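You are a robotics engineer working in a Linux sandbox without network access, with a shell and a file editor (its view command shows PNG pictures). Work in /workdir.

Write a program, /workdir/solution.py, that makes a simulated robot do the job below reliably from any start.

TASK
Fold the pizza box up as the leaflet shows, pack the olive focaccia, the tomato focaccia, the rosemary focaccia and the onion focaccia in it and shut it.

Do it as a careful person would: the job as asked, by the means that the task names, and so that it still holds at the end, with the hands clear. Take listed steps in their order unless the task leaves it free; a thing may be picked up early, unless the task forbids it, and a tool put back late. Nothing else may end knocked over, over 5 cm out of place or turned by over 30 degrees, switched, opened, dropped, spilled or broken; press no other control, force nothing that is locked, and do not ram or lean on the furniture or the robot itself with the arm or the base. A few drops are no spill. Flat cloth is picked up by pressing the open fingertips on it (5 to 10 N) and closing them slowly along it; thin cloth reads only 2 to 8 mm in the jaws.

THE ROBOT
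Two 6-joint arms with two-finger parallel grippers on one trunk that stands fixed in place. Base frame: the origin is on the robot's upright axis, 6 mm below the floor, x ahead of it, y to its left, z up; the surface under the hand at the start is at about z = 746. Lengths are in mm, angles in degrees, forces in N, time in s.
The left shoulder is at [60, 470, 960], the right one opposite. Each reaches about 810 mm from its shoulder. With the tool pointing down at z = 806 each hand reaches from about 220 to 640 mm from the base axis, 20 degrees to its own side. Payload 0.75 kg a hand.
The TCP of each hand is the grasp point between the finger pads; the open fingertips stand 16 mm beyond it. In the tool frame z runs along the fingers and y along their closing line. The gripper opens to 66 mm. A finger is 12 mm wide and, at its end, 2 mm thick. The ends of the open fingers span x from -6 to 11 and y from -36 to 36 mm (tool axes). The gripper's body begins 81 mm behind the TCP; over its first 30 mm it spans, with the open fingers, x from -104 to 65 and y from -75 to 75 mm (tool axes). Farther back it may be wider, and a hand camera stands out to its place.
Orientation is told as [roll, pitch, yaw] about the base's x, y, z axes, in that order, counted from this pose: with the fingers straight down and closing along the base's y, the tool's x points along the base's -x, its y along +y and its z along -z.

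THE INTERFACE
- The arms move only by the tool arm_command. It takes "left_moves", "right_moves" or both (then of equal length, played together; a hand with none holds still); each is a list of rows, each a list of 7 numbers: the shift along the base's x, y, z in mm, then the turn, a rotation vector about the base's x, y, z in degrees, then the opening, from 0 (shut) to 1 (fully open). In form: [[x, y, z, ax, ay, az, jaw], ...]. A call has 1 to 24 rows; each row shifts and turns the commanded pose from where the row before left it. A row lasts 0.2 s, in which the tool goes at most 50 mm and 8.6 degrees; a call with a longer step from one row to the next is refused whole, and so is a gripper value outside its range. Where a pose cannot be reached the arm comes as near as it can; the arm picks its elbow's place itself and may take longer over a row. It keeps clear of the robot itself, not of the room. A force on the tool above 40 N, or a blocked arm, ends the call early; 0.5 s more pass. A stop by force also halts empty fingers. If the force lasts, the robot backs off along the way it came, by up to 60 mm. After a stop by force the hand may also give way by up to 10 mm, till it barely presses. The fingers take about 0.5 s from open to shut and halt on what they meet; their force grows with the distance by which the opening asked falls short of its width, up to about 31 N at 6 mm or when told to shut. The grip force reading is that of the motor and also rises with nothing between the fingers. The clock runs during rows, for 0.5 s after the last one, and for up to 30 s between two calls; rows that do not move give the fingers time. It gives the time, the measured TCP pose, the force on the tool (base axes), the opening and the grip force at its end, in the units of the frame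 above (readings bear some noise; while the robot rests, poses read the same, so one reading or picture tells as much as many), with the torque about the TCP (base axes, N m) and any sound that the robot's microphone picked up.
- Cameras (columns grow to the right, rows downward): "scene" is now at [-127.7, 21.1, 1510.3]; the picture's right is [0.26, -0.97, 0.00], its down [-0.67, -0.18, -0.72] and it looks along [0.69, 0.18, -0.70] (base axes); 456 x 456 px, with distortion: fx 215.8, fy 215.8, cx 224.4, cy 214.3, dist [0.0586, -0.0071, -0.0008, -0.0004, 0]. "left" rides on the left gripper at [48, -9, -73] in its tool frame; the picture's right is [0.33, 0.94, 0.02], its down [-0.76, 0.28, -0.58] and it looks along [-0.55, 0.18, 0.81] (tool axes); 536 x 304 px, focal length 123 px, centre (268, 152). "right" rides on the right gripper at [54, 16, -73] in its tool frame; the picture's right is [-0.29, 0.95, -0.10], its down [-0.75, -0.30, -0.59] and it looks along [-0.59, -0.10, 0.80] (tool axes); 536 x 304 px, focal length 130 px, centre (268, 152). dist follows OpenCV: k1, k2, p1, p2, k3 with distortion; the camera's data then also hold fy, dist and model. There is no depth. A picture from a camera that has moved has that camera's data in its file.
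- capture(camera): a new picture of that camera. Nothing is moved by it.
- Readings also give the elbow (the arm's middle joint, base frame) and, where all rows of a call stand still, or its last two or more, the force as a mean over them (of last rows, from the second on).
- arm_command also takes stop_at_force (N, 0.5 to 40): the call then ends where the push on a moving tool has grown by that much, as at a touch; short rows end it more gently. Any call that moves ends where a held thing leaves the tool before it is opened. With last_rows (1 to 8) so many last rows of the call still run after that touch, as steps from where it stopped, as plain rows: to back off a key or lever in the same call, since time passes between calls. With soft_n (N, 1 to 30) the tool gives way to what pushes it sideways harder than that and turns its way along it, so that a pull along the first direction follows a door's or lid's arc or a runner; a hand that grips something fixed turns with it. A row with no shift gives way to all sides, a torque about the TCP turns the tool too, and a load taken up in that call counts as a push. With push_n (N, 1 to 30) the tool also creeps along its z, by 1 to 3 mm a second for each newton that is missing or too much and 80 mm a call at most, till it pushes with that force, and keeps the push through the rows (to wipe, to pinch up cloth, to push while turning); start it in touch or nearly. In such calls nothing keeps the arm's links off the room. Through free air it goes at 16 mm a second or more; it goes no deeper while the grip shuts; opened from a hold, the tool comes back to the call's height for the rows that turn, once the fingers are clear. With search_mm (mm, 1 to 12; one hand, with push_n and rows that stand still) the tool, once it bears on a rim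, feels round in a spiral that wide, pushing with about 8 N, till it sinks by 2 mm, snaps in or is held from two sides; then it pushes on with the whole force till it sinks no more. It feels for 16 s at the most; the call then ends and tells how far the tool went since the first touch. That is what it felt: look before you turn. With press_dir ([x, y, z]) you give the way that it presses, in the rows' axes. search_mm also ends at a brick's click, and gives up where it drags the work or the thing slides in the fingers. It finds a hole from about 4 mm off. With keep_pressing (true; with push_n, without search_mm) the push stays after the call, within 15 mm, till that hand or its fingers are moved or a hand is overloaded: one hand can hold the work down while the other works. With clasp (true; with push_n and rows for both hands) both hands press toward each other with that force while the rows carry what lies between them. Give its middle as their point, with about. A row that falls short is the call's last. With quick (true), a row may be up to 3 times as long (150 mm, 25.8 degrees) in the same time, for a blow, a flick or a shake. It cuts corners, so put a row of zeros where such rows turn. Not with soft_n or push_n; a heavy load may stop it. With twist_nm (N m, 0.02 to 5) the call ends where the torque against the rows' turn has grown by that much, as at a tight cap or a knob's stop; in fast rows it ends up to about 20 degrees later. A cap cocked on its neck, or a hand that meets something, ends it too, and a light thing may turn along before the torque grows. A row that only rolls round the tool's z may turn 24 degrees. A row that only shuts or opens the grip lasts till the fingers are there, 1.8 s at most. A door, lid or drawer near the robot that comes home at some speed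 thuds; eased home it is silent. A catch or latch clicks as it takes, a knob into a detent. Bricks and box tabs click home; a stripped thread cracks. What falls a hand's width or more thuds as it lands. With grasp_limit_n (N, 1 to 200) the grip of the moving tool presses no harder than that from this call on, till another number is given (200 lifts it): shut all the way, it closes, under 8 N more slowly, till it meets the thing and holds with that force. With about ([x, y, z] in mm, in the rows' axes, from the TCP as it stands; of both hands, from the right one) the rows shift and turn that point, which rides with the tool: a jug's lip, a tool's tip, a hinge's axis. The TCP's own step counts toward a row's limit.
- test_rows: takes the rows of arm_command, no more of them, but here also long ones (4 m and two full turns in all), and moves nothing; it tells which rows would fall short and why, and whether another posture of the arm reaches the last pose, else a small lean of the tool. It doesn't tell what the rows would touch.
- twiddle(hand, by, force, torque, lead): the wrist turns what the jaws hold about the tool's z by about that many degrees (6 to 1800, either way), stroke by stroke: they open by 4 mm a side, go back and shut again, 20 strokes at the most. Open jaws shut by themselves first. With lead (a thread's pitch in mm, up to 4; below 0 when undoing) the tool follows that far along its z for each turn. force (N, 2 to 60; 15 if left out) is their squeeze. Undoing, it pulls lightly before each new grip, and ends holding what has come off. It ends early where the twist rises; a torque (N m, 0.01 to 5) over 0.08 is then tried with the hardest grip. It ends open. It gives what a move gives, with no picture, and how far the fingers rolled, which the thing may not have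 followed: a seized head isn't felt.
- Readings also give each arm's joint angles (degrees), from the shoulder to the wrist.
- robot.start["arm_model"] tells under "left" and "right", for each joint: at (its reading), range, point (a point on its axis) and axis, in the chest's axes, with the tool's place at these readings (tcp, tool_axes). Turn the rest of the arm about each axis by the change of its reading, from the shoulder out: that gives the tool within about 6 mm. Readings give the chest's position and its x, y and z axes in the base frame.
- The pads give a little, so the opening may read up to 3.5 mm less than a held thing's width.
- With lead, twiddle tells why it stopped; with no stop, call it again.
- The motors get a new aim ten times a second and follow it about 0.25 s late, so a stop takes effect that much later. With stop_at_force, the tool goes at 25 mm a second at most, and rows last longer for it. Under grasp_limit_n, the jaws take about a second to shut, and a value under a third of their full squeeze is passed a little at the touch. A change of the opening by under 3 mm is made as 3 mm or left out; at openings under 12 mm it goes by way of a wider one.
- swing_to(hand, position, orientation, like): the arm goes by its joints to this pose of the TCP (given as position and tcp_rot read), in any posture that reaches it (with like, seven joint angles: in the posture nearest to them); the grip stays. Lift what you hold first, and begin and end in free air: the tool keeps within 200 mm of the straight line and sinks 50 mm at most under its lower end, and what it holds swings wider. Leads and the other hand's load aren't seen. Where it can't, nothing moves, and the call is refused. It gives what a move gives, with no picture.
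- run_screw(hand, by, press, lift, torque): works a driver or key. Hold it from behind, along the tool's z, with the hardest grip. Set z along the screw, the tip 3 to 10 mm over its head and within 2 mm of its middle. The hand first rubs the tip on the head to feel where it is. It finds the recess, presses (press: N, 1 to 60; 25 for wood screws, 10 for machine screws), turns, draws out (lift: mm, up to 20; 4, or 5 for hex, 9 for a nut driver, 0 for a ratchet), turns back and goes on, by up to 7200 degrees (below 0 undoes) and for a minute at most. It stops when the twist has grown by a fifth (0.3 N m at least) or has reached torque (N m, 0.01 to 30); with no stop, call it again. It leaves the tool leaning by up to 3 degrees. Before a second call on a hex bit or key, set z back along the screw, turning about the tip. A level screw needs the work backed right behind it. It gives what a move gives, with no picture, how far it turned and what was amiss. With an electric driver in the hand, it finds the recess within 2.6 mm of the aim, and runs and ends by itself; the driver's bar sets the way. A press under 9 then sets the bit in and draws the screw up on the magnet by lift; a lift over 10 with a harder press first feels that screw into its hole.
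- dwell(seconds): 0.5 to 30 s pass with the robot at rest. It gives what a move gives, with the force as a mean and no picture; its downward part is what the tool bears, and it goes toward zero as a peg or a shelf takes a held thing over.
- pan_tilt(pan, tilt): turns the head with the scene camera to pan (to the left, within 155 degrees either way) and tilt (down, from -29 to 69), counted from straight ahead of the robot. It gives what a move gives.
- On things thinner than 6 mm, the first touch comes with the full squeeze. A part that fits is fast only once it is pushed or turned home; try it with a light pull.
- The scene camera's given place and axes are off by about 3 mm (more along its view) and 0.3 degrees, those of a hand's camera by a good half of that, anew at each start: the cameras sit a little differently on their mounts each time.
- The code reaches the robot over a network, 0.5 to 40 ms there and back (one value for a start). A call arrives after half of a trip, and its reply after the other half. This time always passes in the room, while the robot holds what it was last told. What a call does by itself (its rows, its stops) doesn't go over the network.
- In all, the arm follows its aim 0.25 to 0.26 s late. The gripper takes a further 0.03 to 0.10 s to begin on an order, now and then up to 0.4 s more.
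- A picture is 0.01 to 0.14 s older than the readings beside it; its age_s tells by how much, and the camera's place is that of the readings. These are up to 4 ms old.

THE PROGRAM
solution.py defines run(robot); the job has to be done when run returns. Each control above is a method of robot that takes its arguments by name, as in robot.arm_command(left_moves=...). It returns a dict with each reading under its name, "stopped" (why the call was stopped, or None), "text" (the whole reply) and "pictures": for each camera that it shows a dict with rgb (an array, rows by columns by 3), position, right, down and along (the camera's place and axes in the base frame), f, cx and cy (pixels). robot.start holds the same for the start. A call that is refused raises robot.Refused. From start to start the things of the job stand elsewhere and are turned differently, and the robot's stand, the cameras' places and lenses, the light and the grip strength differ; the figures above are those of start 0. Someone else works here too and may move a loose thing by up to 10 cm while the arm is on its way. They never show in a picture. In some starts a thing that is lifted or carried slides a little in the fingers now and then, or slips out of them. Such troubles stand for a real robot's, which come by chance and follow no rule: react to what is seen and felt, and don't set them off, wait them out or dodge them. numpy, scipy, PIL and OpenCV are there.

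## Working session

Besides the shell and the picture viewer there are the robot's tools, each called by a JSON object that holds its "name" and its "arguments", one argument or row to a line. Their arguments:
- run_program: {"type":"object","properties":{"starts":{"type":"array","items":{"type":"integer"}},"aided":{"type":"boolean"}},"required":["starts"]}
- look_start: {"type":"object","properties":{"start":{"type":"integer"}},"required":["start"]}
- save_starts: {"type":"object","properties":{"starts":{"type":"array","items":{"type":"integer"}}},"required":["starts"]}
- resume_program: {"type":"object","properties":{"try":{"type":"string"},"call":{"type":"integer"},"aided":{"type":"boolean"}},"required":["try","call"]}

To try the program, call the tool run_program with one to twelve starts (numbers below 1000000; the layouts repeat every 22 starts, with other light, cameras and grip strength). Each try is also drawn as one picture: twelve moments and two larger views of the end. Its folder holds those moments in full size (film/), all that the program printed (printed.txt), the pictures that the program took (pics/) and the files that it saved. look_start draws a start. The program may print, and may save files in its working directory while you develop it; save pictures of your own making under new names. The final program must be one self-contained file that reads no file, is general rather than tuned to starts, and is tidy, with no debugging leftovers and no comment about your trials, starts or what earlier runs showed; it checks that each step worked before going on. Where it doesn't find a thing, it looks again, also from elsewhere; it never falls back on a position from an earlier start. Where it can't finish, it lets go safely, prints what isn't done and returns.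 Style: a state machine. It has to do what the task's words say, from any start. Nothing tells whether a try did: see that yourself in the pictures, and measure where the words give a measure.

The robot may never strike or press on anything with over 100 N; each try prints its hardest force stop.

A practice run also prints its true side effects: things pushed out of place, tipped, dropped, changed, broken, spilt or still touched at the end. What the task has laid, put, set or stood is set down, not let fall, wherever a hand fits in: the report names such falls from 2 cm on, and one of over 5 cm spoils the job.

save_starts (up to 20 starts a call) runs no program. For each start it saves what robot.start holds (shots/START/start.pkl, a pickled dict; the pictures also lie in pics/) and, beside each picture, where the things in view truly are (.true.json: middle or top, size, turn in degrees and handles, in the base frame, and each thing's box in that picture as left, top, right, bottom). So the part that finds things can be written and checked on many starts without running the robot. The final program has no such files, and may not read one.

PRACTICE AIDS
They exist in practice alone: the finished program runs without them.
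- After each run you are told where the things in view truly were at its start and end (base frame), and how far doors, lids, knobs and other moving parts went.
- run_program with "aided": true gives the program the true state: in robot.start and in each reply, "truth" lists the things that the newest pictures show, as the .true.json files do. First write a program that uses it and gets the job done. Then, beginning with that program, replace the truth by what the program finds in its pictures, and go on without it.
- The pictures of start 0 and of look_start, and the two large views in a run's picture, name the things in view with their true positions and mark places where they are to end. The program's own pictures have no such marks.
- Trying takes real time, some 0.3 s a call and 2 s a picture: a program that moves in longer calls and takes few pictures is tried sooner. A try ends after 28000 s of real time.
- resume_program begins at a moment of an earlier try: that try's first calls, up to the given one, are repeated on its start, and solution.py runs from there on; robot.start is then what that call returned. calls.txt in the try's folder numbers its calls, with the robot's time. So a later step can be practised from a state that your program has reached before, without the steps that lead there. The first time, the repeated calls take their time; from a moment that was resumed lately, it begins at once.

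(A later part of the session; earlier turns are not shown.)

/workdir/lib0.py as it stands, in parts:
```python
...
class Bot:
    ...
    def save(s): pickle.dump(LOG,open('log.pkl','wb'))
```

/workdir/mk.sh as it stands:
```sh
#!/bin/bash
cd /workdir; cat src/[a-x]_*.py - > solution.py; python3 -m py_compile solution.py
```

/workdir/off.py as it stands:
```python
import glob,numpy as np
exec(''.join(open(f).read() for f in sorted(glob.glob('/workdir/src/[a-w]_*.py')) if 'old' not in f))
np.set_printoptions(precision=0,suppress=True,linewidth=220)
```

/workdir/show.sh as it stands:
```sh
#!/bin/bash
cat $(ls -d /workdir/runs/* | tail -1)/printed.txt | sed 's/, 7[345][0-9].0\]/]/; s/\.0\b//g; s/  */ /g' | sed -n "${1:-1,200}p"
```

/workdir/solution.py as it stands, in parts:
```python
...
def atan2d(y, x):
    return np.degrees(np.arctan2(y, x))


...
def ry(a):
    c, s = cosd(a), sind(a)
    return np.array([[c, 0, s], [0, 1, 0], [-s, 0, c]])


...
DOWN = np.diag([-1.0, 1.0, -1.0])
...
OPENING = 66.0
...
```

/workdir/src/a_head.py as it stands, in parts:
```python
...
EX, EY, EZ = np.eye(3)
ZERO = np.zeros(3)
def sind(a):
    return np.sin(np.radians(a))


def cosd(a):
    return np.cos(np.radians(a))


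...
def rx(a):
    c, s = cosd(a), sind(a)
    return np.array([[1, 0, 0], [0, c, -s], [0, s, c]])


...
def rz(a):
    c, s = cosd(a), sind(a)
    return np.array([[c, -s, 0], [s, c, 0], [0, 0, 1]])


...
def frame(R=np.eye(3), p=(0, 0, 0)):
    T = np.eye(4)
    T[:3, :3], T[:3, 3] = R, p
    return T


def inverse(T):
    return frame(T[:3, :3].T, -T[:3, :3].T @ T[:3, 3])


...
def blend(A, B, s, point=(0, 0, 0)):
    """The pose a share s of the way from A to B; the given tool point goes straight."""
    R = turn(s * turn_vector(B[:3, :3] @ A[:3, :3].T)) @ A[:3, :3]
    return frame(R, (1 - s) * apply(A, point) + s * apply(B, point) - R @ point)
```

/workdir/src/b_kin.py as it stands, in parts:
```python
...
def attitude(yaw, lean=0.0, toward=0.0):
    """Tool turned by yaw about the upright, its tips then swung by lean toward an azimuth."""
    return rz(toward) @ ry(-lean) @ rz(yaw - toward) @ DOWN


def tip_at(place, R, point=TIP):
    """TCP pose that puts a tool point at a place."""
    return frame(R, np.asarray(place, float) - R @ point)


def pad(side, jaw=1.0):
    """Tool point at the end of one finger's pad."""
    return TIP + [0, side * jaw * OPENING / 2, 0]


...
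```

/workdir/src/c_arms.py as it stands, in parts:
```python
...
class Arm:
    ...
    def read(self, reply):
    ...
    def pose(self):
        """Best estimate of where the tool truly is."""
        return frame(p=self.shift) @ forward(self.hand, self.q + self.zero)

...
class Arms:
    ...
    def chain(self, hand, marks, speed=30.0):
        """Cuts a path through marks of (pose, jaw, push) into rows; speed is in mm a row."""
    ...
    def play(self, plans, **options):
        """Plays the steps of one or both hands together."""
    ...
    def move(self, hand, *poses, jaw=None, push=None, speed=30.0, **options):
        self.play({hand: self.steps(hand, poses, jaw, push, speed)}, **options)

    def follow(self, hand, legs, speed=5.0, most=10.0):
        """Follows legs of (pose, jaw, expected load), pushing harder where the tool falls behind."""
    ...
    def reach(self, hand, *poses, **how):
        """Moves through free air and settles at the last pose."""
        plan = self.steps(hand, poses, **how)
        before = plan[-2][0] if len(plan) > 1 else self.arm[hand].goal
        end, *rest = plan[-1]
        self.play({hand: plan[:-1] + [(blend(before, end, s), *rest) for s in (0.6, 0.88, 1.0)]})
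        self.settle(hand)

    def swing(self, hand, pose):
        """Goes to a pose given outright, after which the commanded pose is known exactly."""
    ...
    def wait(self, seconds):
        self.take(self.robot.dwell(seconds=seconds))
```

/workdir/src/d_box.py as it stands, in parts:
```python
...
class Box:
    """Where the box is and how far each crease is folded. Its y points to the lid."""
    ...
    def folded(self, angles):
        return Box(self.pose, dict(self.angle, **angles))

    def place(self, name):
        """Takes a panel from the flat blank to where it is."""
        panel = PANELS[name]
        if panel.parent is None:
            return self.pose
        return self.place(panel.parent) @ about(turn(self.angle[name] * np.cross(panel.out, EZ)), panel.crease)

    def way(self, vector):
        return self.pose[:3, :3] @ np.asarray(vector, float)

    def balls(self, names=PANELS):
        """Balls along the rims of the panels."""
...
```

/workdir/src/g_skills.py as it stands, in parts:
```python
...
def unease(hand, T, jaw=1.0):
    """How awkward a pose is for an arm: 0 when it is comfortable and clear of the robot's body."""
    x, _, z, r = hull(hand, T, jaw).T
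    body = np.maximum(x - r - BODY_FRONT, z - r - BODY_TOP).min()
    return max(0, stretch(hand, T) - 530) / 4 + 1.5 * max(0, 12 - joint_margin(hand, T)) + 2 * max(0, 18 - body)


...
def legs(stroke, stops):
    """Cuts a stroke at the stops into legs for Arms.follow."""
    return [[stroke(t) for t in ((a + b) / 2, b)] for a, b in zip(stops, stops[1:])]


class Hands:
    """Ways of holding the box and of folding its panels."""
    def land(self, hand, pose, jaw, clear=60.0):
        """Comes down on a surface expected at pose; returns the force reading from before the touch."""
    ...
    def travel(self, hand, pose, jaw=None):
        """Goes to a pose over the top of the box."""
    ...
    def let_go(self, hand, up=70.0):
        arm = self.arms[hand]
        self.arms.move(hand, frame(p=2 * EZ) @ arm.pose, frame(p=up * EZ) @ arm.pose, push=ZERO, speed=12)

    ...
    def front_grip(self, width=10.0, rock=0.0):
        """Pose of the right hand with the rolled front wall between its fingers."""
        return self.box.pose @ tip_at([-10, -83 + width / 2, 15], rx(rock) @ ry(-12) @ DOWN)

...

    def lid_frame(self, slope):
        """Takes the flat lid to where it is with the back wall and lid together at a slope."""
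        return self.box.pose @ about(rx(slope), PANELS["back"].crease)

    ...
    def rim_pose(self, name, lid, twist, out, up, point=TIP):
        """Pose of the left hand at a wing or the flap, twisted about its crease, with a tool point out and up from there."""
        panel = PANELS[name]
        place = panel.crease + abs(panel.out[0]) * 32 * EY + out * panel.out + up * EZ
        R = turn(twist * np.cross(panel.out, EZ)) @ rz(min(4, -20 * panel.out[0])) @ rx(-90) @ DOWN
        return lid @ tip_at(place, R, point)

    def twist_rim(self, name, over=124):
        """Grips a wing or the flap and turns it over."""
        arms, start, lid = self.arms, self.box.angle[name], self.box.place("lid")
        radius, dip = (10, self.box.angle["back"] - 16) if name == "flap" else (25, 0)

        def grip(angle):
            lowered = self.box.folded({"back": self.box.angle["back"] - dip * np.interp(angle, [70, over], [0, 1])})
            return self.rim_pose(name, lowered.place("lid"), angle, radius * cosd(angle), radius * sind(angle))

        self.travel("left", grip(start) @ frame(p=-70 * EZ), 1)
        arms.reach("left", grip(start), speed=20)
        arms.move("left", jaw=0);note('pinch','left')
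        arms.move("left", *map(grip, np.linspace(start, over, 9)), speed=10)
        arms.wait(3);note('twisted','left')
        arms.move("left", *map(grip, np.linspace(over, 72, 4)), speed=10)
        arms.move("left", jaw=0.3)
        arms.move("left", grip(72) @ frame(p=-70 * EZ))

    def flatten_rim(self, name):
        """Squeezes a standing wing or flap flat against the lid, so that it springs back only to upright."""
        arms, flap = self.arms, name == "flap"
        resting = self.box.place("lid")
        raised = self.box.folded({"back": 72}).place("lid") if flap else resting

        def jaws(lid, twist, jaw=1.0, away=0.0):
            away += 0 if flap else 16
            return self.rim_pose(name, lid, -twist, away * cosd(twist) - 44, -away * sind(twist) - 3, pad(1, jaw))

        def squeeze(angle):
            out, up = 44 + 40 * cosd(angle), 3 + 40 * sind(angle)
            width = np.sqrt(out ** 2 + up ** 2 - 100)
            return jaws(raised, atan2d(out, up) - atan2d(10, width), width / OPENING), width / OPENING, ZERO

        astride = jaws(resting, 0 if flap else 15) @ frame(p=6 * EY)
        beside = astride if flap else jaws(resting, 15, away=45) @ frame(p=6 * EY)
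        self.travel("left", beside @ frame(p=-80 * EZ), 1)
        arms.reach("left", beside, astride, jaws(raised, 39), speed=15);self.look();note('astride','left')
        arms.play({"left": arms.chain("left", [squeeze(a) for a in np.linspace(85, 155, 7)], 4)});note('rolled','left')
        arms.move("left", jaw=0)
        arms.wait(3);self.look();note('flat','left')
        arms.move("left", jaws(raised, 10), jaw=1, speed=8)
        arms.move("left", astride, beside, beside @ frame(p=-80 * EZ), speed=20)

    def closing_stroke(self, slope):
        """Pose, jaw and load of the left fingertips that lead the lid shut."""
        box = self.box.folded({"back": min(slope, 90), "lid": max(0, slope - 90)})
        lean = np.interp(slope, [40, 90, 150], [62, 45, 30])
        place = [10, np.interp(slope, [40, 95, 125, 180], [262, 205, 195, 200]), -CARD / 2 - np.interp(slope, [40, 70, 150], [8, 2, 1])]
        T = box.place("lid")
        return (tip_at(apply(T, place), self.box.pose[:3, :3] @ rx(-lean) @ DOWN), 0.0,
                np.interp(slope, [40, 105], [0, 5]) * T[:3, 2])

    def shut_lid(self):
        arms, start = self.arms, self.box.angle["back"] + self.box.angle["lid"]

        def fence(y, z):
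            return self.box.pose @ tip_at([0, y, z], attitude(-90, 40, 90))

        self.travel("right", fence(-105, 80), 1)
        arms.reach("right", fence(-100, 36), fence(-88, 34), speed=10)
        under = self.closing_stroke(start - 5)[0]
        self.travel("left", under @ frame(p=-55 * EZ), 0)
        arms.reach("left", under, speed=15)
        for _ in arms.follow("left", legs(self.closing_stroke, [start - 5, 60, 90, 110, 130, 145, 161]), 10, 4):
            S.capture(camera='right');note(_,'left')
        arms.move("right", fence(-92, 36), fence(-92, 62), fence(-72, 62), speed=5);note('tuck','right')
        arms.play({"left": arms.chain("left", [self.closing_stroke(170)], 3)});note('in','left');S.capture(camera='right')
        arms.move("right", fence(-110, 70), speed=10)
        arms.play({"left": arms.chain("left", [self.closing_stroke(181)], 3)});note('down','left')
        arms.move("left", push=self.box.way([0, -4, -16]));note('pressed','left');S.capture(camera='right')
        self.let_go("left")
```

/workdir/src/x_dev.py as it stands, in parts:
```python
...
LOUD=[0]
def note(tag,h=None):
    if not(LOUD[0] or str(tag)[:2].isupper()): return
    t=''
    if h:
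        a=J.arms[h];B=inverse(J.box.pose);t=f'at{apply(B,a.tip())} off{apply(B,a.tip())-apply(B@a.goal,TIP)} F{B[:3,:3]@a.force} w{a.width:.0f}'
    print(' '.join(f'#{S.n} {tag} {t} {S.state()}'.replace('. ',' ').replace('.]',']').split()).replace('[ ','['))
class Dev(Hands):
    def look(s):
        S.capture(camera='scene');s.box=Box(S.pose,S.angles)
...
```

{"name": "resume_program", "arguments": {
  "try": "052_start20",
  "call": 301,
  "aided": true
}}

```text
start 20: the program ran to its end; ended at 669 s after 102 calls; force stops 0; side effects: focaccia box lid is still touched; picture: runs/056_start20/film.png
truly, at the start (base frame, mm): pizza box middle [388.0, 48.0, 737.0], turned -1.0 degrees; olive focaccia middle [294.0, -323.0, 758.0], turned -96.0 degrees; pizza box inside top [388.0, 49.0, 738.0], turned -1.0 degrees; tomato focaccia middle [346.0, -236.0, 758.0], turned -102.0 degrees; rosemary focaccia middle [368.0, -342.0, 758.0], turned 90.0 degrees; onion focaccia middle [452.0, -270.0, 758.0], turned -172.0 degrees; pizza box front wall middle [386.0, -58.0, 737.0], turned to -0.0 degrees (shut 90.0, open 0.0); pizza box wall top middle [385.0, -86.0, 737.0], turned to -0.0 degrees (shut 90.0, open 0.0); pizza box left side middle [262.0, 50.0, 737.0], turned to 0.0 degrees (shut 90.0, open 0.0); pizza box left front ear middle [260.0, -57.0, 737.0], turned to -0.0 degrees (shut 90.0, open 0.0); pizza box inner wall middle [385.0, -112.0, 737.0], turned to -0.0 degrees (shut 90.0, open 0.0); pizza box back wall middle [390.0, 153.0, 737.0], turned to -0.0 degrees (shut 90.0, open 0.0); pizza box right side middle [513.0, 45.0, 737.0], turned to 0.0 degrees (shut 90.0, open 0.0); pizza box right front ear middle [511.0, -62.0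, 737.0], turned to -0.0 degrees (shut 90.0, open 0.0); serving board middle [365.0, -292.0, 742.0], turned -119.0 degrees; pizza box left back ear middle [264.0, 155.0, 737.0], turned to 0.0 degrees (shut 90.0, open 0.0)
truly, at the end (base frame, mm): pizza box middle [382.0, -82.0, 739.0], turned -5.0 degrees; olive focaccia middle [294.0, -324.0, 758.0], turned -96.0 degrees; pizza box inside top [382.0, -81.0, 740.0], turned -5.0 degrees; tomato focaccia middle [346.0, -237.0, 758.0], turned -102.0 degrees; rosemary focaccia middle [368.0, -344.0, 758.0], turned 90.0 degrees; onion focaccia middle [452.0, -271.0, 758.0], turned -172.0 degrees; pizza box lid middle [394.0, 63.0, 847.0], turned to 1.7 degrees (shut 90.0, open 0.0); pizza box lid flap middle [395.0, 84.0, 920.0], turned to 99.3 degrees (shut 90.0, open 0.0); pizza box back wall middle [389.0, 12.0, 761.0], turned to 56.5 degrees (shut 90.0, open 0.0); pizza box right back ear middle [463.0, -10.0, 765.0], turned to 87.9 degrees (shut 90.0, open 0.0); pizza box left back ear middle [313.0, 2.0, 765.0], turned to 89.0 degrees (shut 90.0, open 0.0); pizza box right lid wing middle [485.0, 42.0, 859.0], turned to 102.2 degrees (shut 90.0, open 0.0); pizza box left lid wing middle [290.0, 58.0, 859.0], turned to 72.8 degrees (shut 90.0, open 0.0); pizza box right side middle [483.0, -91.0, 763.0], turned to 89.1 degrees (shut 90.0, open 0.0); pizza box left side middle [280.0, -74.0, 763.0], turned to 89.1 degrees (shut 90.0, open 0.0); pizza box wall top middle [375.0, -161.0, 785.0], turned to 87.3 degrees (shut 90.0, open 0.0)
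truly, parts that move: pizza box front wall turns from 90 (shut) to 0 (open) degrees: -0 at the start, -0 to 90.6 on the way, 90.6 at the end; pizza box wall top turns from 90 (shut) to 0 (open) degrees: -0 at the start, -0 to 87.3 on the way, 87.3 at the end; pizza box left side turns from 90 (shut) to 0 (open) degrees: 0 at the start, 0 to 89.1 on the way, 89.1 at the end; pizza box left front ear turns from 90 (shut) to 0 (open) degrees: -0 at the start, -0 to -0 on the way, -0 at the end; pizza box inner wall turns from 90 (shut) to 0 (open) degrees: -0 at the start, -0 to 96.4 on the way, 91.9 at the end; pizza box back wall turns from 90 (shut) to 0 (open) degrees: -0 at the start, -0 to 91.7 on the way, 56.5 at the end; pizza box right side turns from 90 (shut) to 0 (open) degrees: 0 at the start, 0 to 89.1 on the way, 89.1 at the end; pizza box right front ear turns from 90 (shut) to 0 (open) degrees: -0 at the start, -0 to -0 on the way, -0 at the end
4
#11 twisted at[82 189 115] off[-1 -0 -1] F[3 -2 -2] w2 [382 92]y3 back=41 fw=123
#15 CALL [382 92]y3 back=39 fw=70
#18 astride at[85 196 107] off[-1 -0 -0] F[-1 -0 0] w66 [382 92]y3
#19 rolled at[65 198 104] off[-3 -0 -0] F[0 0 -2] w29 [382 92]y2 fw=136
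#22 flat at[50 200 102] off[-4 -2 -2] F[2 -0 -2] w7 [386 92]y0 back=42 fw=172
#25 CALL [386 92]y0 back=40 fw=102
#30 pinch at[-124 202 96] off[-2 -1 -2] F[1 0 0] w2 [385 92]y0
#33 twisted at[-87 190 111] off[-4 0 -4] F[-5 3 -0] w2 [385 91]y1 back=44 flap=-14 lid=-10 nw=120
#37 CALL [386 91]y0 back=39 flap=-3 lid=-2 nw=68
#41 astride at[-87 197 107] off[-1 -1 1] F[0 -2 -4] w66 [386 91]y0 back=38 flap=2 lid=-1 nw=64
#42 rolled at[-65 201 102] off[3 0 -0] F[-3 4 4] w34 [387 92]y-0 back=33 lid=5 nw=124
#45 flat at[-67 200 102] off[4 0 -0] F[-2 3 4] w34 [387 92]y-0 lid=4 nw=125
#48 CALL [386 92]y-0 back=39 lid=-1 nw=73
#51 pinch at[-1 247 130] off[-1 0 -1] F[0 0 1] w2 [386 92]y-0 flap=0
#53 twisted at[-0 271 60] off[-0 3 1] F[-3 5 3] w2 [387 92]y-0 back=17 flap=122
#57 CALL [386 92]y-0 back=32 flap=69 lid=-0
#62 astride at[1 117 175] off[1 1 -0] F[1 2 -1] w66 [386 92]y0 tilt1 back=69 flap=66 inner=95 lid=2 top=86
   !! 63 stopped in row 17 (left hand) the held thing left the tool; the commanded pose is now the measured one
#64 rolled at[-0 123 152] off[-0 -1 3] F[1 -2 -4] w20 [386 92]y1 tilt5 back=68 flap=150 inner=94 lid=0 top=87
#67 flat at[2 124 147] off[1 -0 4] F[2 -2 -3] w6 [387 92]y0 tilt5 back=70 flap=172 lid=-1
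#70 CALL [385 90]y1 back=33 flap=100 lid=-4
#73 CALL [385 90]y1 back=31 inner=92
#83 [-1 1 -1] at[13 165 139] off[3 -1 3] F[-0 1 -2] w0 [386 91]y1 tilt1 back=61 lid=-1
#85 [-2 3 1] at[9 80 129] off[-1 -5 -0] F[-3 2 1] w0 [386 96]y1 tilt16 back=79 lid=1
#87 [-2 3 2] at[11 59 114] off[1 -1 -2] F[-2 6 2] w0 [388 94]y0 tilt26 back=90 fbe=90 lid=-3 nbe=90
#89 [-4 0 1] at[23 53 101] off[13 12 1] F[-3 12 4] w0 [399 82]y-1 tilt21 fbe=91 nbe=91
#91 [-3 -3 1] at[26 48 86] off[16 20 -3] F[-2 18 7] w0 [402 69]y-1 tilt15 fbe=108 nbe=108
#93 [-2 -4 0] at[32 46 68] off[22 28 -5] F[-1 25 8] w0 [408 60]y-2 tilt8 fbe=114 lid=2 nbe=114
#94 tuck at[35 -124 36] off[35 -52 -26] F[-6 -32 -2] w66 [409 61]y-2 tilt7 back=92 fbe=121 lid=4 nbe=122
#95 in at[37 51 50] off[27 38 -13] F[-1 25 4] w0 [412 60]y-2 tilt2 fbe=127 lid=9 nbe=127
#98 down at[8 11 45] off[-2 -1 -4] F[-3 2 1] w0 [380 -81]y-3 back=63 fbe=88 lid=3 nbe=89
#99 pressed at[3 11 36] off[-7 -0 -13] F[-1 2 0] w0 [380 -81]y-3
#102 CALL [382 -82]y-5 tilt1 back=56
```

```bash
cd /workdir && python3 - <<'E'
s=open('src/g_skills.py').read()
s=s.replace("rz(min(4, -20 * panel.out[0])) @ rx(-90)","rz(-22 * panel.out[0]) @ rx(-90)")
s=s.replace("away += 0 if flap else 16","away += 0 if flap else 10")
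s=s.replace("abs(panel.out[0]) * 32 * EY","abs(panel.out[0]) * 26 * EY")
s=s.replace('''    def lid_frame(self''','''    def slide(self, target):
        """Slides the box over the table by its front wall."""
        arms, grip = self.arms, inverse(self.box.pose) @ self.arms["right"].goal
        arms.reach("right", *[blend(self.box.pose, target, s) @ grip for s in (0.5, 1)], push=ZERO, speed=10)
        arms.move("right", push=-8 * EZ)

    def lid_frame(self''')
open('src/g_skills.py','w').write(s)
E
cat > /tmp/o.py <<'E'
exec(open('/workdir/off.py').read())
H=Hands()
for p in [(380,93,3),(380,93,-10),(380,93,-20),(360,93,-15),(350,93,-20),(340,93,-20),(400,93,0),(420,93,0),(350,93,10),(350,130,-20),(350,50,-20),(380,50,-10),(380,160,-10)]:
    H.box=Box(frame(rz(p[2]),[p[0],p[1],737]),{'back':39})
    lid=H.box.place('lid');o=[]
    for n in('far wing','near wing'):
        P=[H.rim_pose(n,lid,a,25*cosd(a),25*sind(a)) for a in(0,60,124)]+[H.rim_pose(n,lid,-t,o_,-3,pad(1)) for t,o_ in((15,10),(39,-36),(-7,-34))]
        P+=[P[0]@frame(p=-70*EZ),P[3]@frame(p=-80*EZ)]
        o.append(np.array([unease('left',T) for T in P]))
    print(p,*o,round(unease('right',H.front_grip())),H.box.balls(['lid','flap'])[:,0].max().round())
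E
python3 /tmp/o.py
```

```text
(380, 93, 3) [0. 0. 0. 0. 0. 0. 0. 0.] [47.  0.  0. 31.  5.  0. 46. 12.] 6 471.0
(380, 93, -10) [ 23.   1.   0.  15.   0.   0. 175. 174.] [0. 0. 0. 0. 0. 0. 0. 0.] 7 517.0
(380, 93, -20) [181.  14.   0. 179.  30.  12. 190. 189.] [0. 0. 0. 0. 0. 0. 0. 0.] 8 552.0
(360, 93, -15) [ 31.   3.   0.  22.   3.   0. 178. 177.] [0. 0. 0. 0. 0. 0. 0. 0.] 5 515.0
(350, 93, -20) [174.   7.   0.  41.   9.   4. 183. 182.] [0. 0. 0. 0. 0. 0. 0. 0.] 5 522.0
(340, 93, -20) [ 42.   5.   0.  29.   5.   2. 181. 179.] [0. 0. 0. 0. 0. 0. 0. 0.] 4 512.0
(400, 93, 0) [ 4.  0.  0.  1.  0.  0. 10.  9.] [39.  0.  0. 18.  0.  0.  9.  0.] 8 497.0
(420, 93, 0) [ 9.  0.  0.  6.  0.  0. 23. 17.] [2. 0. 0. 0. 0. 0. 0. 0.] 13 517.0
(350, 93, 10) [0. 0. 0. 0. 0. 0. 0. 0.] [132.  70.   0.  96.  91.  35.  81.  34.] 2 425.0
(350, 130, -20) [172.   5.   0.  33.   7.   3. 182. 181.] [0. 0. 0. 0. 0. 0. 0. 0.] 22 522.0
(350, 50, -20) [176.  10.   0. 174.  14.   7. 185. 183.] [0. 0. 0. 0. 0. 0. 0. 0.] 0 522.0
(380, 50, -10) [ 28.   4.   0.  20.   1.   0. 176. 174.] [0. 0. 0. 0. 0. 0. 0. 0.] 0 517.0
(380, 160, -10) [ 21.   0.   0.  13.   0.   0. 175. 174.] [0. 0. 0. 0. 0. 0. 0. 0.] 175 517.0
```

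```bash
cd /workdir && python3 - <<'E'
s=open('src/g_skills.py').read()
a=s.index('    def shut_lid')
s=s[:a]+'''    def shut_lid(self):
        arms, start = self.arms, self.box.angle["back"] + self.box.angle["lid"]
        idle = self.land("right", self.box.pose @ tip_at([0, -71, 53], attitude(-90, 35, 90)), 1)
        arms.move("right", frame(p=-EZ) @ arms["right"].pose, push=self.box.way([0, 1, -14]))
        under = self.closing_stroke(start - 5)[0]
        self.travel("left", under @ frame(p=-55 * EZ), 0)
        arms.reach("left", under, speed=15);note('fence','right')
        for _ in arms.follow("left", legs(self.closing_stroke, [start - 5, 60, 90, 110, 130, 140, 152]), 10, 4):
            S.capture(camera='right');note(_,'left')
        arms.move("right", frame(p=4 * EZ) @ arms["right"].pose, frame(p=self.box.way([0, -50, 15])) @ arms["right"].pose, push=ZERO, speed=8)
        for _ in arms.follow("left", legs(self.closing_stroke, [152, 162, 170, 181]), 4, 8):
            S.capture(camera='right');note(_,'left')
        arms.move("left", push=self.box.way([0, -2, -16]));note('pressed','left');S.capture(camera='right')
        self.let_go("left")
'''
open('src/g_skills.py','w').write(s)
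E
./mk.sh <<'E'

def trial():
    A['right'].jaw=0;A.swing('left',A['left'].reading);J.look();LOUD[0]=1
    for n in ('far wing','near wing','flap'):
        if n!='far wing': J.slide(frame(rz(-10 if n!='flap' else 0),[380,90,J.box.pose[2,3]]));J.look();note('SLID')
        J.twist_rim(n);J.look();note('CALL')
        J.flatten_rim(n);J.look();note('CALL')
    A.move('right',jaw=.5,push=ZERO);J.let_go('right');J.look();note('CALL')
    J.shut_lid();A.wait(5);J.look();note('CALL')
E
```

```text
(no output)
```

{"name": "resume_program", "arguments": {
  "try": "052_start20",
  "call": 301,
  "aided": true
}}

```text
start 20: the program ran to its end; ended at 680 s after 118 calls; force stops 0; side effects: focaccia box lid is still touched; picture: runs/057_start20/film.png
truly, at the start (base frame, mm): pizza box middle [388.0, 48.0, 737.0], turned -1.0 degrees; olive focaccia middle [294.0, -323.0, 758.0], turned -96.0 degrees; pizza box inside top [388.0, 49.0, 738.0], turned -1.0 degrees; tomato focaccia middle [346.0, -236.0, 758.0], turned -102.0 degrees; rosemary focaccia middle [368.0, -342.0, 758.0], turned 90.0 degrees; onion focaccia middle [452.0, -270.0, 758.0], turned -172.0 degrees; pizza box front wall middle [386.0, -58.0, 737.0], turned to -0.0 degrees (shut 90.0, open 0.0); pizza box wall top middle [385.0, -86.0, 737.0], turned to -0.0 degrees (shut 90.0, open 0.0); pizza box left side middle [262.0, 50.0, 737.0], turned to 0.0 degrees (shut 90.0, open 0.0); pizza box left front ear middle [260.0, -57.0, 737.0], turned to -0.0 degrees (shut 90.0, open 0.0); pizza box inner wall middle [385.0, -112.0, 737.0], turned to -0.0 degrees (shut 90.0, open 0.0); pizza box back wall middle [390.0, 153.0, 737.0], turned to -0.0 degrees (shut 90.0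, open 0.0); pizza box right side middle [513.0, 45.0, 737.0], turned to 0.0 degrees (shut 90.0, open 0.0); pizza box right front ear middle [511.0, -62.0, 737.0], turned to -0.0 degrees (shut 90.0, open 0.0); serving board middle [365.0, -292.0, 742.0], turned -119.0 degrees; pizza box left back ear middle [264.0, 155.0, 737.0], turned to 0.0 degrees (shut 90.0, open 0.0)
truly, at the end (base frame, mm): pizza box middle [357.0, -115.0, 737.0], turned -6.0 degrees; olive focaccia middle [296.0, -357.0, 758.0], turned -89.0 degrees; pizza box inside top [358.0, -113.0, 738.0], turned -6.0 degrees; tomato focaccia middle [336.0, -265.0, 758.0], turned -94.0 degrees; rosemary focaccia middle [371.0, -368.0, 758.0], turned 98.0 degrees; onion focaccia middle [444.0, -285.0, 758.0], turned -164.0 degrees; pizza box lid flap middle [378.0, 86.0, 894.0], turned to 99.5 degrees (shut 90.0, open 0.0); pizza box back wall middle [368.0, -15.0, 753.0], turned to 40.8 degrees (shut 90.0, open 0.0); pizza box lid middle [375.0, 53.0, 826.0], turned to 8.1 degrees (shut 90.0, open 0.0); pizza box right back ear middle [440.0, -44.0, 761.0], turned to 87.7 degrees (shut 90.0, open 0.0); pizza box left back ear middle [291.0, -29.0, 761.0], turned to 88.8 degrees (shut 90.0, open 0.0); pizza box right lid wing middle [472.0, 31.0, 840.0], turned to 82.9 degrees (shut 90.0, open 0.0); pizza box right side middle [459.0, -125.0, 761.0], turned to 89.1 degrees (shut 90.0, open 0.0); pizza box left lid wing middle [273.0, 52.0, 840.0], turned to 76.3 degrees (shut 90.0, open 0.0); pizza box left side middle [256.0, -104.0, 761.0], turned to 89.1 degrees (shut 90.0, open 0.0); pizza box wall top middle [349.0, -193.0, 785.0], turned to 88.4 degrees (shut 90.0, open 0.0)
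truly, parts that move: pizza box front wall turns from 90 (shut) to 0 (open) degrees: -0 at the start, -0 to 90.5 on the way, 89.4 at the end; pizza box wall top turns from 90 (shut) to 0 (open) degrees: -0 at the start, -0 to 88.4 on the way, 88.4 at the end; pizza box left side turns from 90 (shut) to 0 (open) degrees: 0 at the start, 0 to 89.1 on the way, 89.1 at the end; pizza box left front ear turns from 90 (shut) to 0 (open) degrees: -0 at the start, -0 to -0 on the way, -0 at the end; pizza box inner wall turns from 90 (shut) to 0 (open) degrees: -0 at the start, -0 to 96.4 on the way, 90.7 at the end; pizza box back wall turns from 90 (shut) to 0 (open) degrees: -0 at the start, -0 to 90.5 on the way, 40.8 at the end; pizza box right side turns from 90 (shut) to 0 (open) degrees: 0 at the start, 0 to 89.1 on the way, 89.1 at the end; pizza box right front ear turns from 90 (shut) to 0 (open) degrees: -0 at the start, -0 to -0 on the way, -0 at the end
inner=96 lid=-2 nbe=89 ns=89 top=84
#11 twisted at[81 185 111] off[-2 1 -1] F[4 -1 -1] w2 [382 92]y3 back=40 fw=123 flap=-4 lid=-1
#15 CALL [381 92]y3 fw=70 flap=-1
#20 astride at[82 188 109] off[1 0 1] F[2 0 -2] w66 [382 92]y3
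#21 rolled at[59 194 102] off[-3 1 1] F[3 1 -1] w25 [382 92]y2 fw=142
#24 flat at[57 193 102] off[-3 0 1] F[2 2 -0] w24 [382 92]y3 fw=143
#27 CALL [382 92]y3 fw=83
#32 SLID [378 88]y-10 back=39
#36 pinch at[-122 201 94] off[-0 1 1] F[1 1 -1] w2 [378 88]y-10 back=40
#39 twisted at[-84 187 109] off[-1 -0 0] F[-4 1 0] w2 [378 87]y-10 flap=-10 lid=-2 nw=122
#43 CALL [378 87]y-9 flap=-1 inner=95 nw=69 top=85
#47 astride at[-82 191 104] off[-0 -1 -1] F[-2 -0 1] w66 [378 86]y-9
#48 rolled at[-60 199 100] off[2 2 2] F[0 1 -4] w30 [378 88]y-10 tilt1 back=35 lid=-1 nw=131
#51 flat at[-61 196 99] off[2 2 2] F[1 -1 -4] w30 [378 88]y-10 tilt1
#54 CALL [378 88]y-10 back=40 nw=76
#59 SLID [382 90]y-0
#62 pinch at[-1 247 128] off[-1 -1 -1] F[0 1 1] w2 [382 90]y-0
#64 twisted at[-1 271 61] off[-1 3 3] F[-2 4 2] w2 [382 91]y-0 back=18 flap=121
#68 CALL [382 91]y-0 back=33 flap=69
#72 astride at[0 116 175] off[-0 1 -1] F[-2 2 1] w66 [382 91]y-0 back=69 lid=4
   !! 73 stopped in row 17 (left hand) the held thing left the tool; the commanded pose is now the measured one
#74 rolled at[0 123 153] off[-0 -1 3] F[1 -1 -4] w19 [382 91]y-0 tilt3 back=68 flap=152 inner=94 lid=2 top=87
#77 flat at[0 123 150] off[0 -1 4] F[2 -1 0] w6 [382 91]y-0 tilt4 back=69 flap=172
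#80 CALL [382 90]y-0 back=33 flap=99 lid=-0
#83 CALL [382 90]y-1 inner=92
#94 fence at[1 -74 51] off[-1 -3 0] F[2 4 8] w66 [383 87]y-1 tilt1 back=32
#96 [-2 2 -0] at[13 163 140] off[3 -4 4] F[0 0 -2] w0 [383 87]y-1 tilt1 back=59 lid=2
#98 [-2 3 1] at[6 80 128] off[-4 -5 -1] F[-2 2 -0] w0 [383 86]y-2 back=87 lid=5
#100 [-2 3 2] at[11 60 114] off[1 -0 -1] F[-1 4 2] w0 [383 86]y-2 tilt1 back=90 fbe=90 inner=91 lid=16 nbe=90 top=88
#102 [-2 3 2] at[7 37 97] off[-3 -5 -3] F[-3 2 1] w0 [375 -77]y-1 back=44 fbe=88 lid=8 nbe=89
#104 [-2 3 2] at[8 28 90] off[-2 -4 -3] F[-2 3 1] w0 [375 -77]y-1 back=46
#106 [-2 2 3] at[9 22 78] off[-1 -1 -4] F[-2 2 -0] w0 [375 -77]y-1
#109 [-3 4 4] at[10 15 69] off[0 -2 -3] F[-3 4 3] w0 [374 -79]y-2
#111 [-4 4 6] at[11 14 61] off[1 0 -1] F[-2 3 3] w0 [370 -89]y-3 back=43
#113 [-4 4 6] at[12 14 47] off[2 3 -2] F[-1 3 2] w0 [363 -104]y-5 back=37 flap=105
#114 pressed at[7 15 35] off[-3 4 -14] F[-1 2 2] w0 [358 -114]y-6 back=33 flap=110
#118 CALL [357 -115]y-6 back=41 flap=100
```

```bash
cd /workdir && python3 - <<'E'
s=open('src/g_skills.py').read()
s=s.replace("away += 0 if flap else 10","away += 0 if flap else 4")
s=s.replace("return jaws(raised, atan2d(out, up) - atan2d(10, width), width / OPENING)","return jaws(raised, max(0 if flap else 12, atan2d(out, up) - atan2d(10, width)), width / OPENING)")
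s=s.replace('''        arms.move("left", jaw=0)
        arms.wait(3);self.look();note('flat','left')''','''        arms.move("left", jaw=0)
        for twist in (26, 4, 26, 4):
            if arms["left"].width > 16:
                arms.move("left", jaws(raised, twist, arms["left"].width / OPENING), speed=5);note('rock','left')
        arms.wait(3);self.look();note('flat','left')''')
a=s.index('    def shut_lid')
s=s[:a]+'''    def shut_lid(self):
        arms, start = self.arms, self.box.angle["back"] + self.box.angle["lid"]

        def fence(y, z, jaw=0.0):
            return self.box.pose @ tip_at([0, y, z], rx(42) @ ry(-12) @ DOWN, pad(-1, jaw))

        self.travel("right", fence(-88, 36, 0.5) @ frame(p=-50 * EZ), 0.5)
        arms.reach("right", fence(-88, 36, 0.5), speed=12)
        arms.move("right", fence(-83, 35, 0.24), jaw=0.24, push=-9 * EZ)
        under = self.closing_stroke(start - 5)[0]
        self.travel("left", under @ frame(p=-55 * EZ), 0)
        arms.reach("left", under, speed=15);note('fence','right')
        for _ in arms.follow("left", legs(self.closing_stroke, [start - 5, 60, 90, 110, 128, 143]), 10, 4):
            S.capture(camera='right');note(_,'left');note('','right')
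        arms.move("right", fence(-85, 50, 0.24), fence(-95, 56, 0.24), push=ZERO, speed=8)
        arms.move("right", fence(-93, 45), fence(-85, 36), jaw=0, speed=8);note('fence','right')
        for _ in arms.follow("left", legs(self.closing_stroke, [143, 153, 162, 170, 181]), 4, 8):
            S.capture(camera='right');note(_,'left')
        arms.move("left", push=self.box.way([0, -2, -16]));note('pressed','left');S.capture(camera='right')
        self.let_go("left")
'''
open('src/g_skills.py','w').write(s)
E
sed -n '/^def trial/,$p' solution.py > /tmp/t2.py; (echo; cat /tmp/t2.py) | ./mk.sh
```

```text
(no output)
```

{"name": "resume_program", "arguments": {
  "try": "052_start20",
  "call": 301,
  "aided": true
}}

```text
start 20: the program ran to its end; ended at 678 s after 116 calls; force stops 1, the hardest at 40 N; side effects: focaccia box roll is still touched; focaccia box lid is still touched; picture: runs/058_start20/film.png
truly, at the start (base frame, mm): pizza box middle [388.0, 48.0, 737.0], turned -1.0 degrees; olive focaccia middle [294.0, -323.0, 758.0], turned -96.0 degrees; pizza box inside top [388.0, 49.0, 738.0], turned -1.0 degrees; tomato focaccia middle [346.0, -236.0, 758.0], turned -102.0 degrees; rosemary focaccia middle [368.0, -342.0, 758.0], turned 90.0 degrees; onion focaccia middle [452.0, -270.0, 758.0], turned -172.0 degrees; pizza box front wall middle [386.0, -58.0, 737.0], turned to -0.0 degrees (shut 90.0, open 0.0); pizza box wall top middle [385.0, -86.0, 737.0], turned to -0.0 degrees (shut 90.0, open 0.0); pizza box left side middle [262.0, 50.0, 737.0], turned to 0.0 degrees (shut 90.0, open 0.0); pizza box left front ear middle [260.0, -57.0, 737.0], turned to -0.0 degrees (shut 90.0, open 0.0); pizza box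 inner wall middle [385.0, -112.0, 737.0], turned to -0.0 degrees (shut 90.0, open 0.0); pizza box back wall middle [390.0, 153.0, 737.0], turned to -0.0 degrees (shut 90.0, open 0.0); pizza box right side middle [513.0, 45.0, 737.0], turned to 0.0 degrees (shut 90.0, open 0.0); pizza box right front ear middle [511.0, -62.0, 737.0], turned to -0.0 degrees (shut 90.0, open 0.0); serving board middle [365.0, -292.0, 742.0], turned -119.0 degrees; pizza box left back ear middle [264.0, 155.0, 737.0], turned to 0.0 degrees (shut 90.0, open 0.0)
truly, at the end (base frame, mm): pizza box middle [410.0, 78.0, 737.0], turned -9.0 degrees; olive focaccia middle [294.0, -323.0, 758.0], turned -96.0 degrees; pizza box inside top [410.0, 79.0, 738.0], turned -9.0 degrees; tomato focaccia middle [346.0, -236.0, 758.0], turned -102.0 degrees; rosemary focaccia middle [368.0, -342.0, 758.0], turned 90.0 degrees; onion focaccia middle [452.0, -270.0, 758.0], turned -172.0 degrees; pizza box wall top middle [398.0, 1.0, 785.0], turned to 89.7 degrees (shut 90.0, open 0.0); pizza box lid middle [414.0, 106.0, 842.0], turned to 40.8 degrees (shut 90.0, open 0.0); pizza box front wall middle [397.0, -3.0, 761.0], turned to 90.4 degrees (shut 90.0, open 0.0); pizza box inner wall middle [398.0, 4.0, 761.0], turned to 89.4 degrees (shut 90.0, open 0.0); pizza box lid flap middle [405.0, 44.0, 883.0], turned to 99.1 degrees (shut 90.0, open 0.0); pizza box back wall middle [422.0, 158.0, 761.0], turned to 91.3 degrees (shut 90.0, open 0.0); pizza box right lid wing middle [513.0, 76.0, 832.0], turned to 72.6 degrees (shut 90.0, open 0.0); pizza box right back ear middle [496.0, 134.0, 761.0], turned to 109.9 degrees (shut 90.0, open 0.0); pizza box left lid wing middle [309.0, 108.0, 833.0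], turned to 66.2 degrees (shut 90.0, open 0.0); pizza box left back ear middle [345.0, 158.0, 761.0], turned to 110.1 degrees (shut 90.0, open 0.0)
truly, parts that move: pizza box front wall turns from 90 (shut) to 0 (open) degrees: -0 at the start, -0 to 90.6 on the way, 90.4 at the end; pizza box wall top turns from 90 (shut) to 0 (open) degrees: -0 at the start, -0 to 89.8 on the way, 89.7 at the end; pizza box left side turns from 90 (shut) to 0 (open) degrees: 0 at the start, 0 to 89.1 on the way, 89.1 at the end; pizza box left front ear turns from 90 (shut) to 0 (open) degrees: -0 at the start, -0 to -0 on the way, -0 at the end; pizza box inner wall turns from 90 (shut) to 0 (open) degrees: -0 at the start, -0 to 96.4 on the way, 89.4 at the end; pizza box back wall turns from 90 (shut) to 0 (open) degrees: -0 at the start, -0 to 91.3 on the way, 91.3 at the end; pizza box right side turns from 90 (shut) to 0 (open) degrees: 0 at the start, 0 to 89.1 on the way, 89.1 at the end; pizza box right front ear turns from 90 (shut) to 0 (open) degrees: -0 at the start, -0 to -0 on the way, -0 at the end
[384 88]y-12 back=33 lid=3 nw=94
#53 rock at[-66 191 108] off[-1 4 -0] F[4 -0 -4] w35 [383 89]y-11 tilt2 back=39 lid=-4 nw=120 top=86
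#54 rock at[-73 194 100] off[-2 0 0] F[-1 -3 2] w49 [384 88]y-12 back=33 inner=94 lid=3 nw=94
#55 rock at[-66 192 107] off[-1 4 -1] F[3 1 -4] w35 [383 89]y-11 tilt2 back=39 lid=-4 nw=120
#57 flat at[-65 192 104] off[-1 4 -1] F[3 1 -3] w35 [383 89]y-11 tilt2
#60 CALL [383 89]y-12 lid=-1 nw=70
#63 SLID [379 90]y0
#67 pinch at[-0 248 129] off[-0 0 -1] F[-2 0 1] w2 [378 89]y1
#69 twisted at[1 268 62] off[1 0 3] F[-3 3 2] w2 [379 88]y0 back=17 flap=121
#73 CALL [378 88]y1 back=32 flap=69
#77 astride at[0 117 175] off[-0 1 -1] F[-2 2 0] w66 [378 88]y1 back=69 lid=4
   !! 78 stopped in row 15 (left hand) the held thing left the tool; the commanded pose is now the measured one
#79 rolled at[2 124 152] off[1 -0 1] F[1 -0 -5] w18 [381 85]y1 tilt4 back=66 flap=154 inner=92 lid=1 top=88
#82 flat at[0 125 149] off[1 -2 4] F[1 1 0] w7 [381 85]y1 tilt4 back=68 flap=172
#85 CALL [381 84]y1 back=32 flap=99
#88 CALL [381 84]y1 inner=91
#97 fence at[1 -76 41] off[1 1 0] F[-0 -2 12] w17 [382 85]y0
#99 [-0 1 -2] at[12 164 139] off[2 -2 4] F[-1 0 -1] w0 [382 85]y0 back=60 lid=3
#99 at[1 -76 41] off[1 1 0] F[0 -3 13] w17 [382 85]y0
#101 [-2 3 -0] at[9 81 129] off[-1 -4 0] F[-2 2 1] w0 [382 85]y0 back=89 fbe=90 lid=6
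#101 at[1 -76 41] off[1 1 0] F[-0 -2 12] w17 [382 85]y0
#103 [-2 3 1] at[10 59 114] off[-0 -1 -2] F[-3 5 2] w0 [382 85]y0 back=90 lid=21 nbe=90
#103 at[1 -76 41] off[1 1 0] F[-1 -3 13] w17 [382 85]y0
#105 [-2 3 2] at[11 41 102] off[1 -3 0] F[-3 4 2] w0 [382 85]y0 lid=39
#105 at[1 -76 41] off[1 1 0] F[-0 0 11] w17 [382 85]y0
#107 [-2 0 -3] at[21 35 98] off[11 5 7] F[-7 13 16] w0 [389 82]y-3 fbe=91 inner=90 lid=42 nbe=91 top=90
#107 at[3 -79 40] off[3 -2 -1] F[1 -4 12] w18 [389 82]y-3
   !! 108 stopped in row 4 (right hand) the held thing left the tool; the commanded pose is now the measured one
#110 fence at[8 -83 51] off[8 2 15] F[-6 -11 11] w0 [395 83]y-3 fbe=93 nbe=93 nw=68
#112 [1 -5 -6] at[34 36 97] off[24 14 16] F[-7 13 13] w0 [400 83]y-5 nbe=94
#114 [1 -4 -7] at[40 33 97] off[30 16 25] F[-7 21 26] w0 [405 80]y-7 fbe=103 nbe=103 nw=67
   !! 115 stopped in row 4 (left hand) the force on the tool passed its limit at 40 N (the readings are from after the stop); the commanded pose is now the measured one
#116 TROUBLE stopped in row 4 (left hand): the force on the tool passed its limit at 40 N (the readings [410 78]y-9 fbe=110 nbe=110
```

```bash
cd /workdir && ./show.sh 1,22; python3 - <<'E'
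import pickle,numpy as np,cv2
from PIL import Image
im=np.array(Image.open('/workdir/start0/pics/000_left.png'))
Image.fromarray(cv2.resize(im,None,fx=2,fy=2,interpolation=cv2.INTER_CUBIC)).save('/workdir/pics/m.png')
E
```

```text
#7 pinch at[121 197 96] off[-1 -1 0] F[-0 1 -1] w2 [382 91]y3 back=43 fbe=88 fs=89 flap=1 front=90 inner=96 lid=-2 nbe=89 ns=89 top=84
#10 twisted at[83 185 110] off[-0 0 -1] F[3 -1 -1] w2 [382 92]y3 back=41 fw=123 flap=-5
#14 CALL [382 92]y3 back=39 fw=70 flap=-1
#17 astride at[77 186 109] off[-0 -0 -1] F[0 -0 2] w66 [381 92]y3 back=41
#18 rolled at[61 194 100] off[1 -1 2] F[1 -0 2] w39 [381 92]y3 back=34 fw=113 lid=4
#20 rock at[67 191 104] off[1 0 0] F[-0 2 0] w50 [381 92]y3 back=38 fw=96 lid=1
#21 rock at[58 188 110] off[-1 2 -1] F[0 1 -4] w34 [381 92]y3 tilt1 back=45 fw=122 lid=-6
#22 rock at[66 191 105] off[1 -1 3] F[2 0 1] w50 [381 91]y3 back=38 fw=96 lid=-0
#23 rock at[58 187 109] off[-1 2 -2] F[-2 3 -2] w33 [381 92]y3 back=46 fw=122 lid=-7
#25 flat at[60 186 109] off[-1 1 -2] F[-1 3 -3] w33 [381 92]y3
#28 CALL [381 92]y3 back=39 fw=72 lid=-1
#33 SLID [380 90]y-10 top=85
#37 pinch at[-121 200 94] off[1 0 1] F[1 0 -1] w2 [380 90]y-10
#40 twisted at[-84 187 110] off[-1 -1 1] F[-3 1 -0] w2 [381 90]y-11 back=42 flap=-12 inner=95 lid=-3 nw=122
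#44 CALL [381 90]y-10 back=39 flap=-1 nw=69
#49 astride at[-84 187 108] off[-1 -1 0] F[1 -1 1] w66 [383 89]y-12 lid=-1
#50 rolled at[-66 197 95] off[-1 -0 -1] F[-3 -2 4] w40 [384 88]y-12 back=29 lid=7 nw=111
#52 rock at[-72 193 101] off[-0 1 -1] F[-0 -3 1] w49 [384 88]y-12 back=33 lid=3 nw=94
#53 rock at[-66 191 108] off[-1 4 -0] F[4 -0 -4] w35 [383 89]y-11 tilt2 back=39 lid=-4 nw=120 top=86
#54 rock at[-73 194 100] off[-2 0 0] F[-1 -3 2] w49 [384 88]y-12 back=33 inner=94 lid=3 nw=94
#55 rock at[-66 192 107] off[-1 4 -1] F[3 1 -4] w35 [383 89]y-11 tilt2 back=39 lid=-4 nw=120
#57 flat at[-65 192 104] off[-1 4 -1] F[3 1 -3] w35 [383 89]y-11 tilt2
```

View /workdir/pics/m.png

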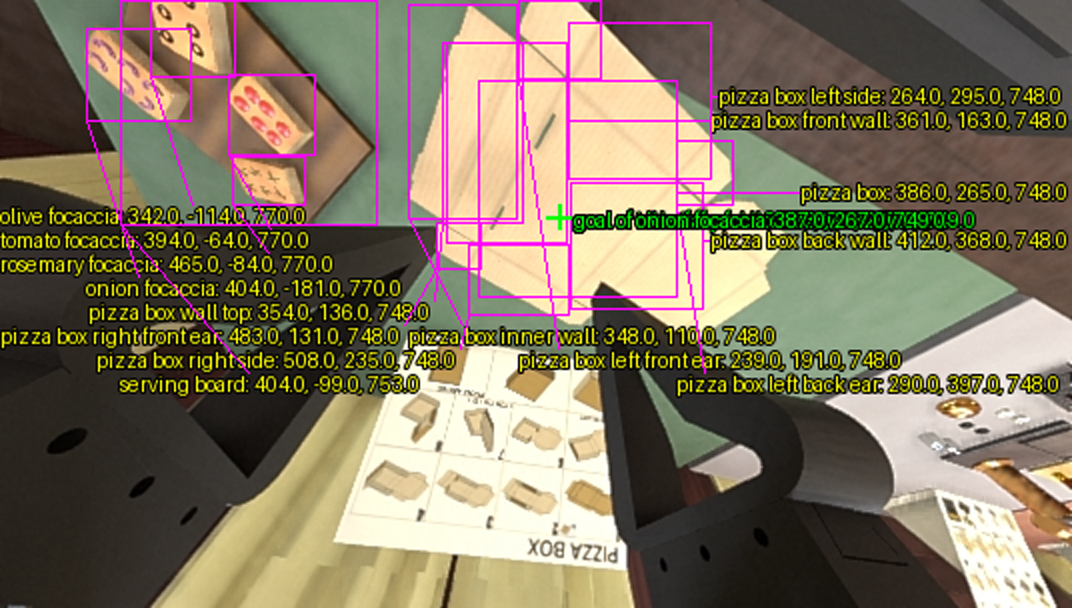

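```bash
cd /workdir && python3 - <<'E'
s=open('src/g_skills.py').read()
s=s.replace("rz(-22 * panel.out[0]) @ rx(-90)","rz(min(4, -15 * panel.out[0])) @ rx(-90)")
s=s.replace("abs(panel.out[0]) * 26 * EY","abs(panel.out[0]) * 34 * EY")
a=s.index('    def flatten_rim');b=s.index('    def closing_stroke')
s=s[:a]+'''    def flatten_rim(self, name):
        """Squeezes a standing wing or flap flat against the lid, so that it springs back only to upright."""
        arms, flap = self.arms, name == "flap"
        resting = self.box.place("lid")
        raised = self.box.folded({"back": 72}).place("lid") if flap else resting

        def jaws(lid, twist, inward, jaw=1.0, below=3.0):
            return self.rim_pose(name, lid, -twist, -inward, -below - (0 if flap else 5 * sind(twist)), pad(1, jaw))

        astride = jaws(resting, 0, 22, below=9) if flap else jaws(resting, 30, 14, below=7)
        self.travel("left", astride @ frame(p=-90 * EZ), 1)
        arms.reach("left", astride, jaws(raised, 41, 30), speed=15);self.look();note('astride','left')
        arms.move("left", jaws(raised, 41, 63), speed=6);note('pushed','left')
        arms.play({"left": arms.chain("left", [(jaws(raised, twist, inward, jaw), jaw, ZERO)
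                                               for twist, inward, jaw in ((30, 59, 0.55), (10, 47, 0.1), (6, 46, 0))], 4)})
        arms.wait(3);self.look();note('flat','left')
        arms.move("left", jaws(raised, 20, 40), jaw=1, speed=8)
        arms.move("left", astride, astride @ frame(p=-90 * EZ), speed=20)

'''+s[b:]
open('src/g_skills.py','w').write(s)
E
./mk.sh <<'E'

def trial():
    A['right'].jaw=0;A.swing('left',A['left'].reading);J.look()
    for n in ('far wing','near wing','flap'):
        LOUD[0]=0;J.twist_rim(n);J.look();note('CALL')
        LOUD[0]=1;J.flatten_rim(n);J.look();note('CALL')
        if J.box.angle[n]<85: return
    A.move('right',jaw=.5,push=ZERO);J.let_go('right');J.look();note('CALL')
    J.shut_lid();A.wait(5);J.look();note('CALL')
E
```

```text
(no output)
```

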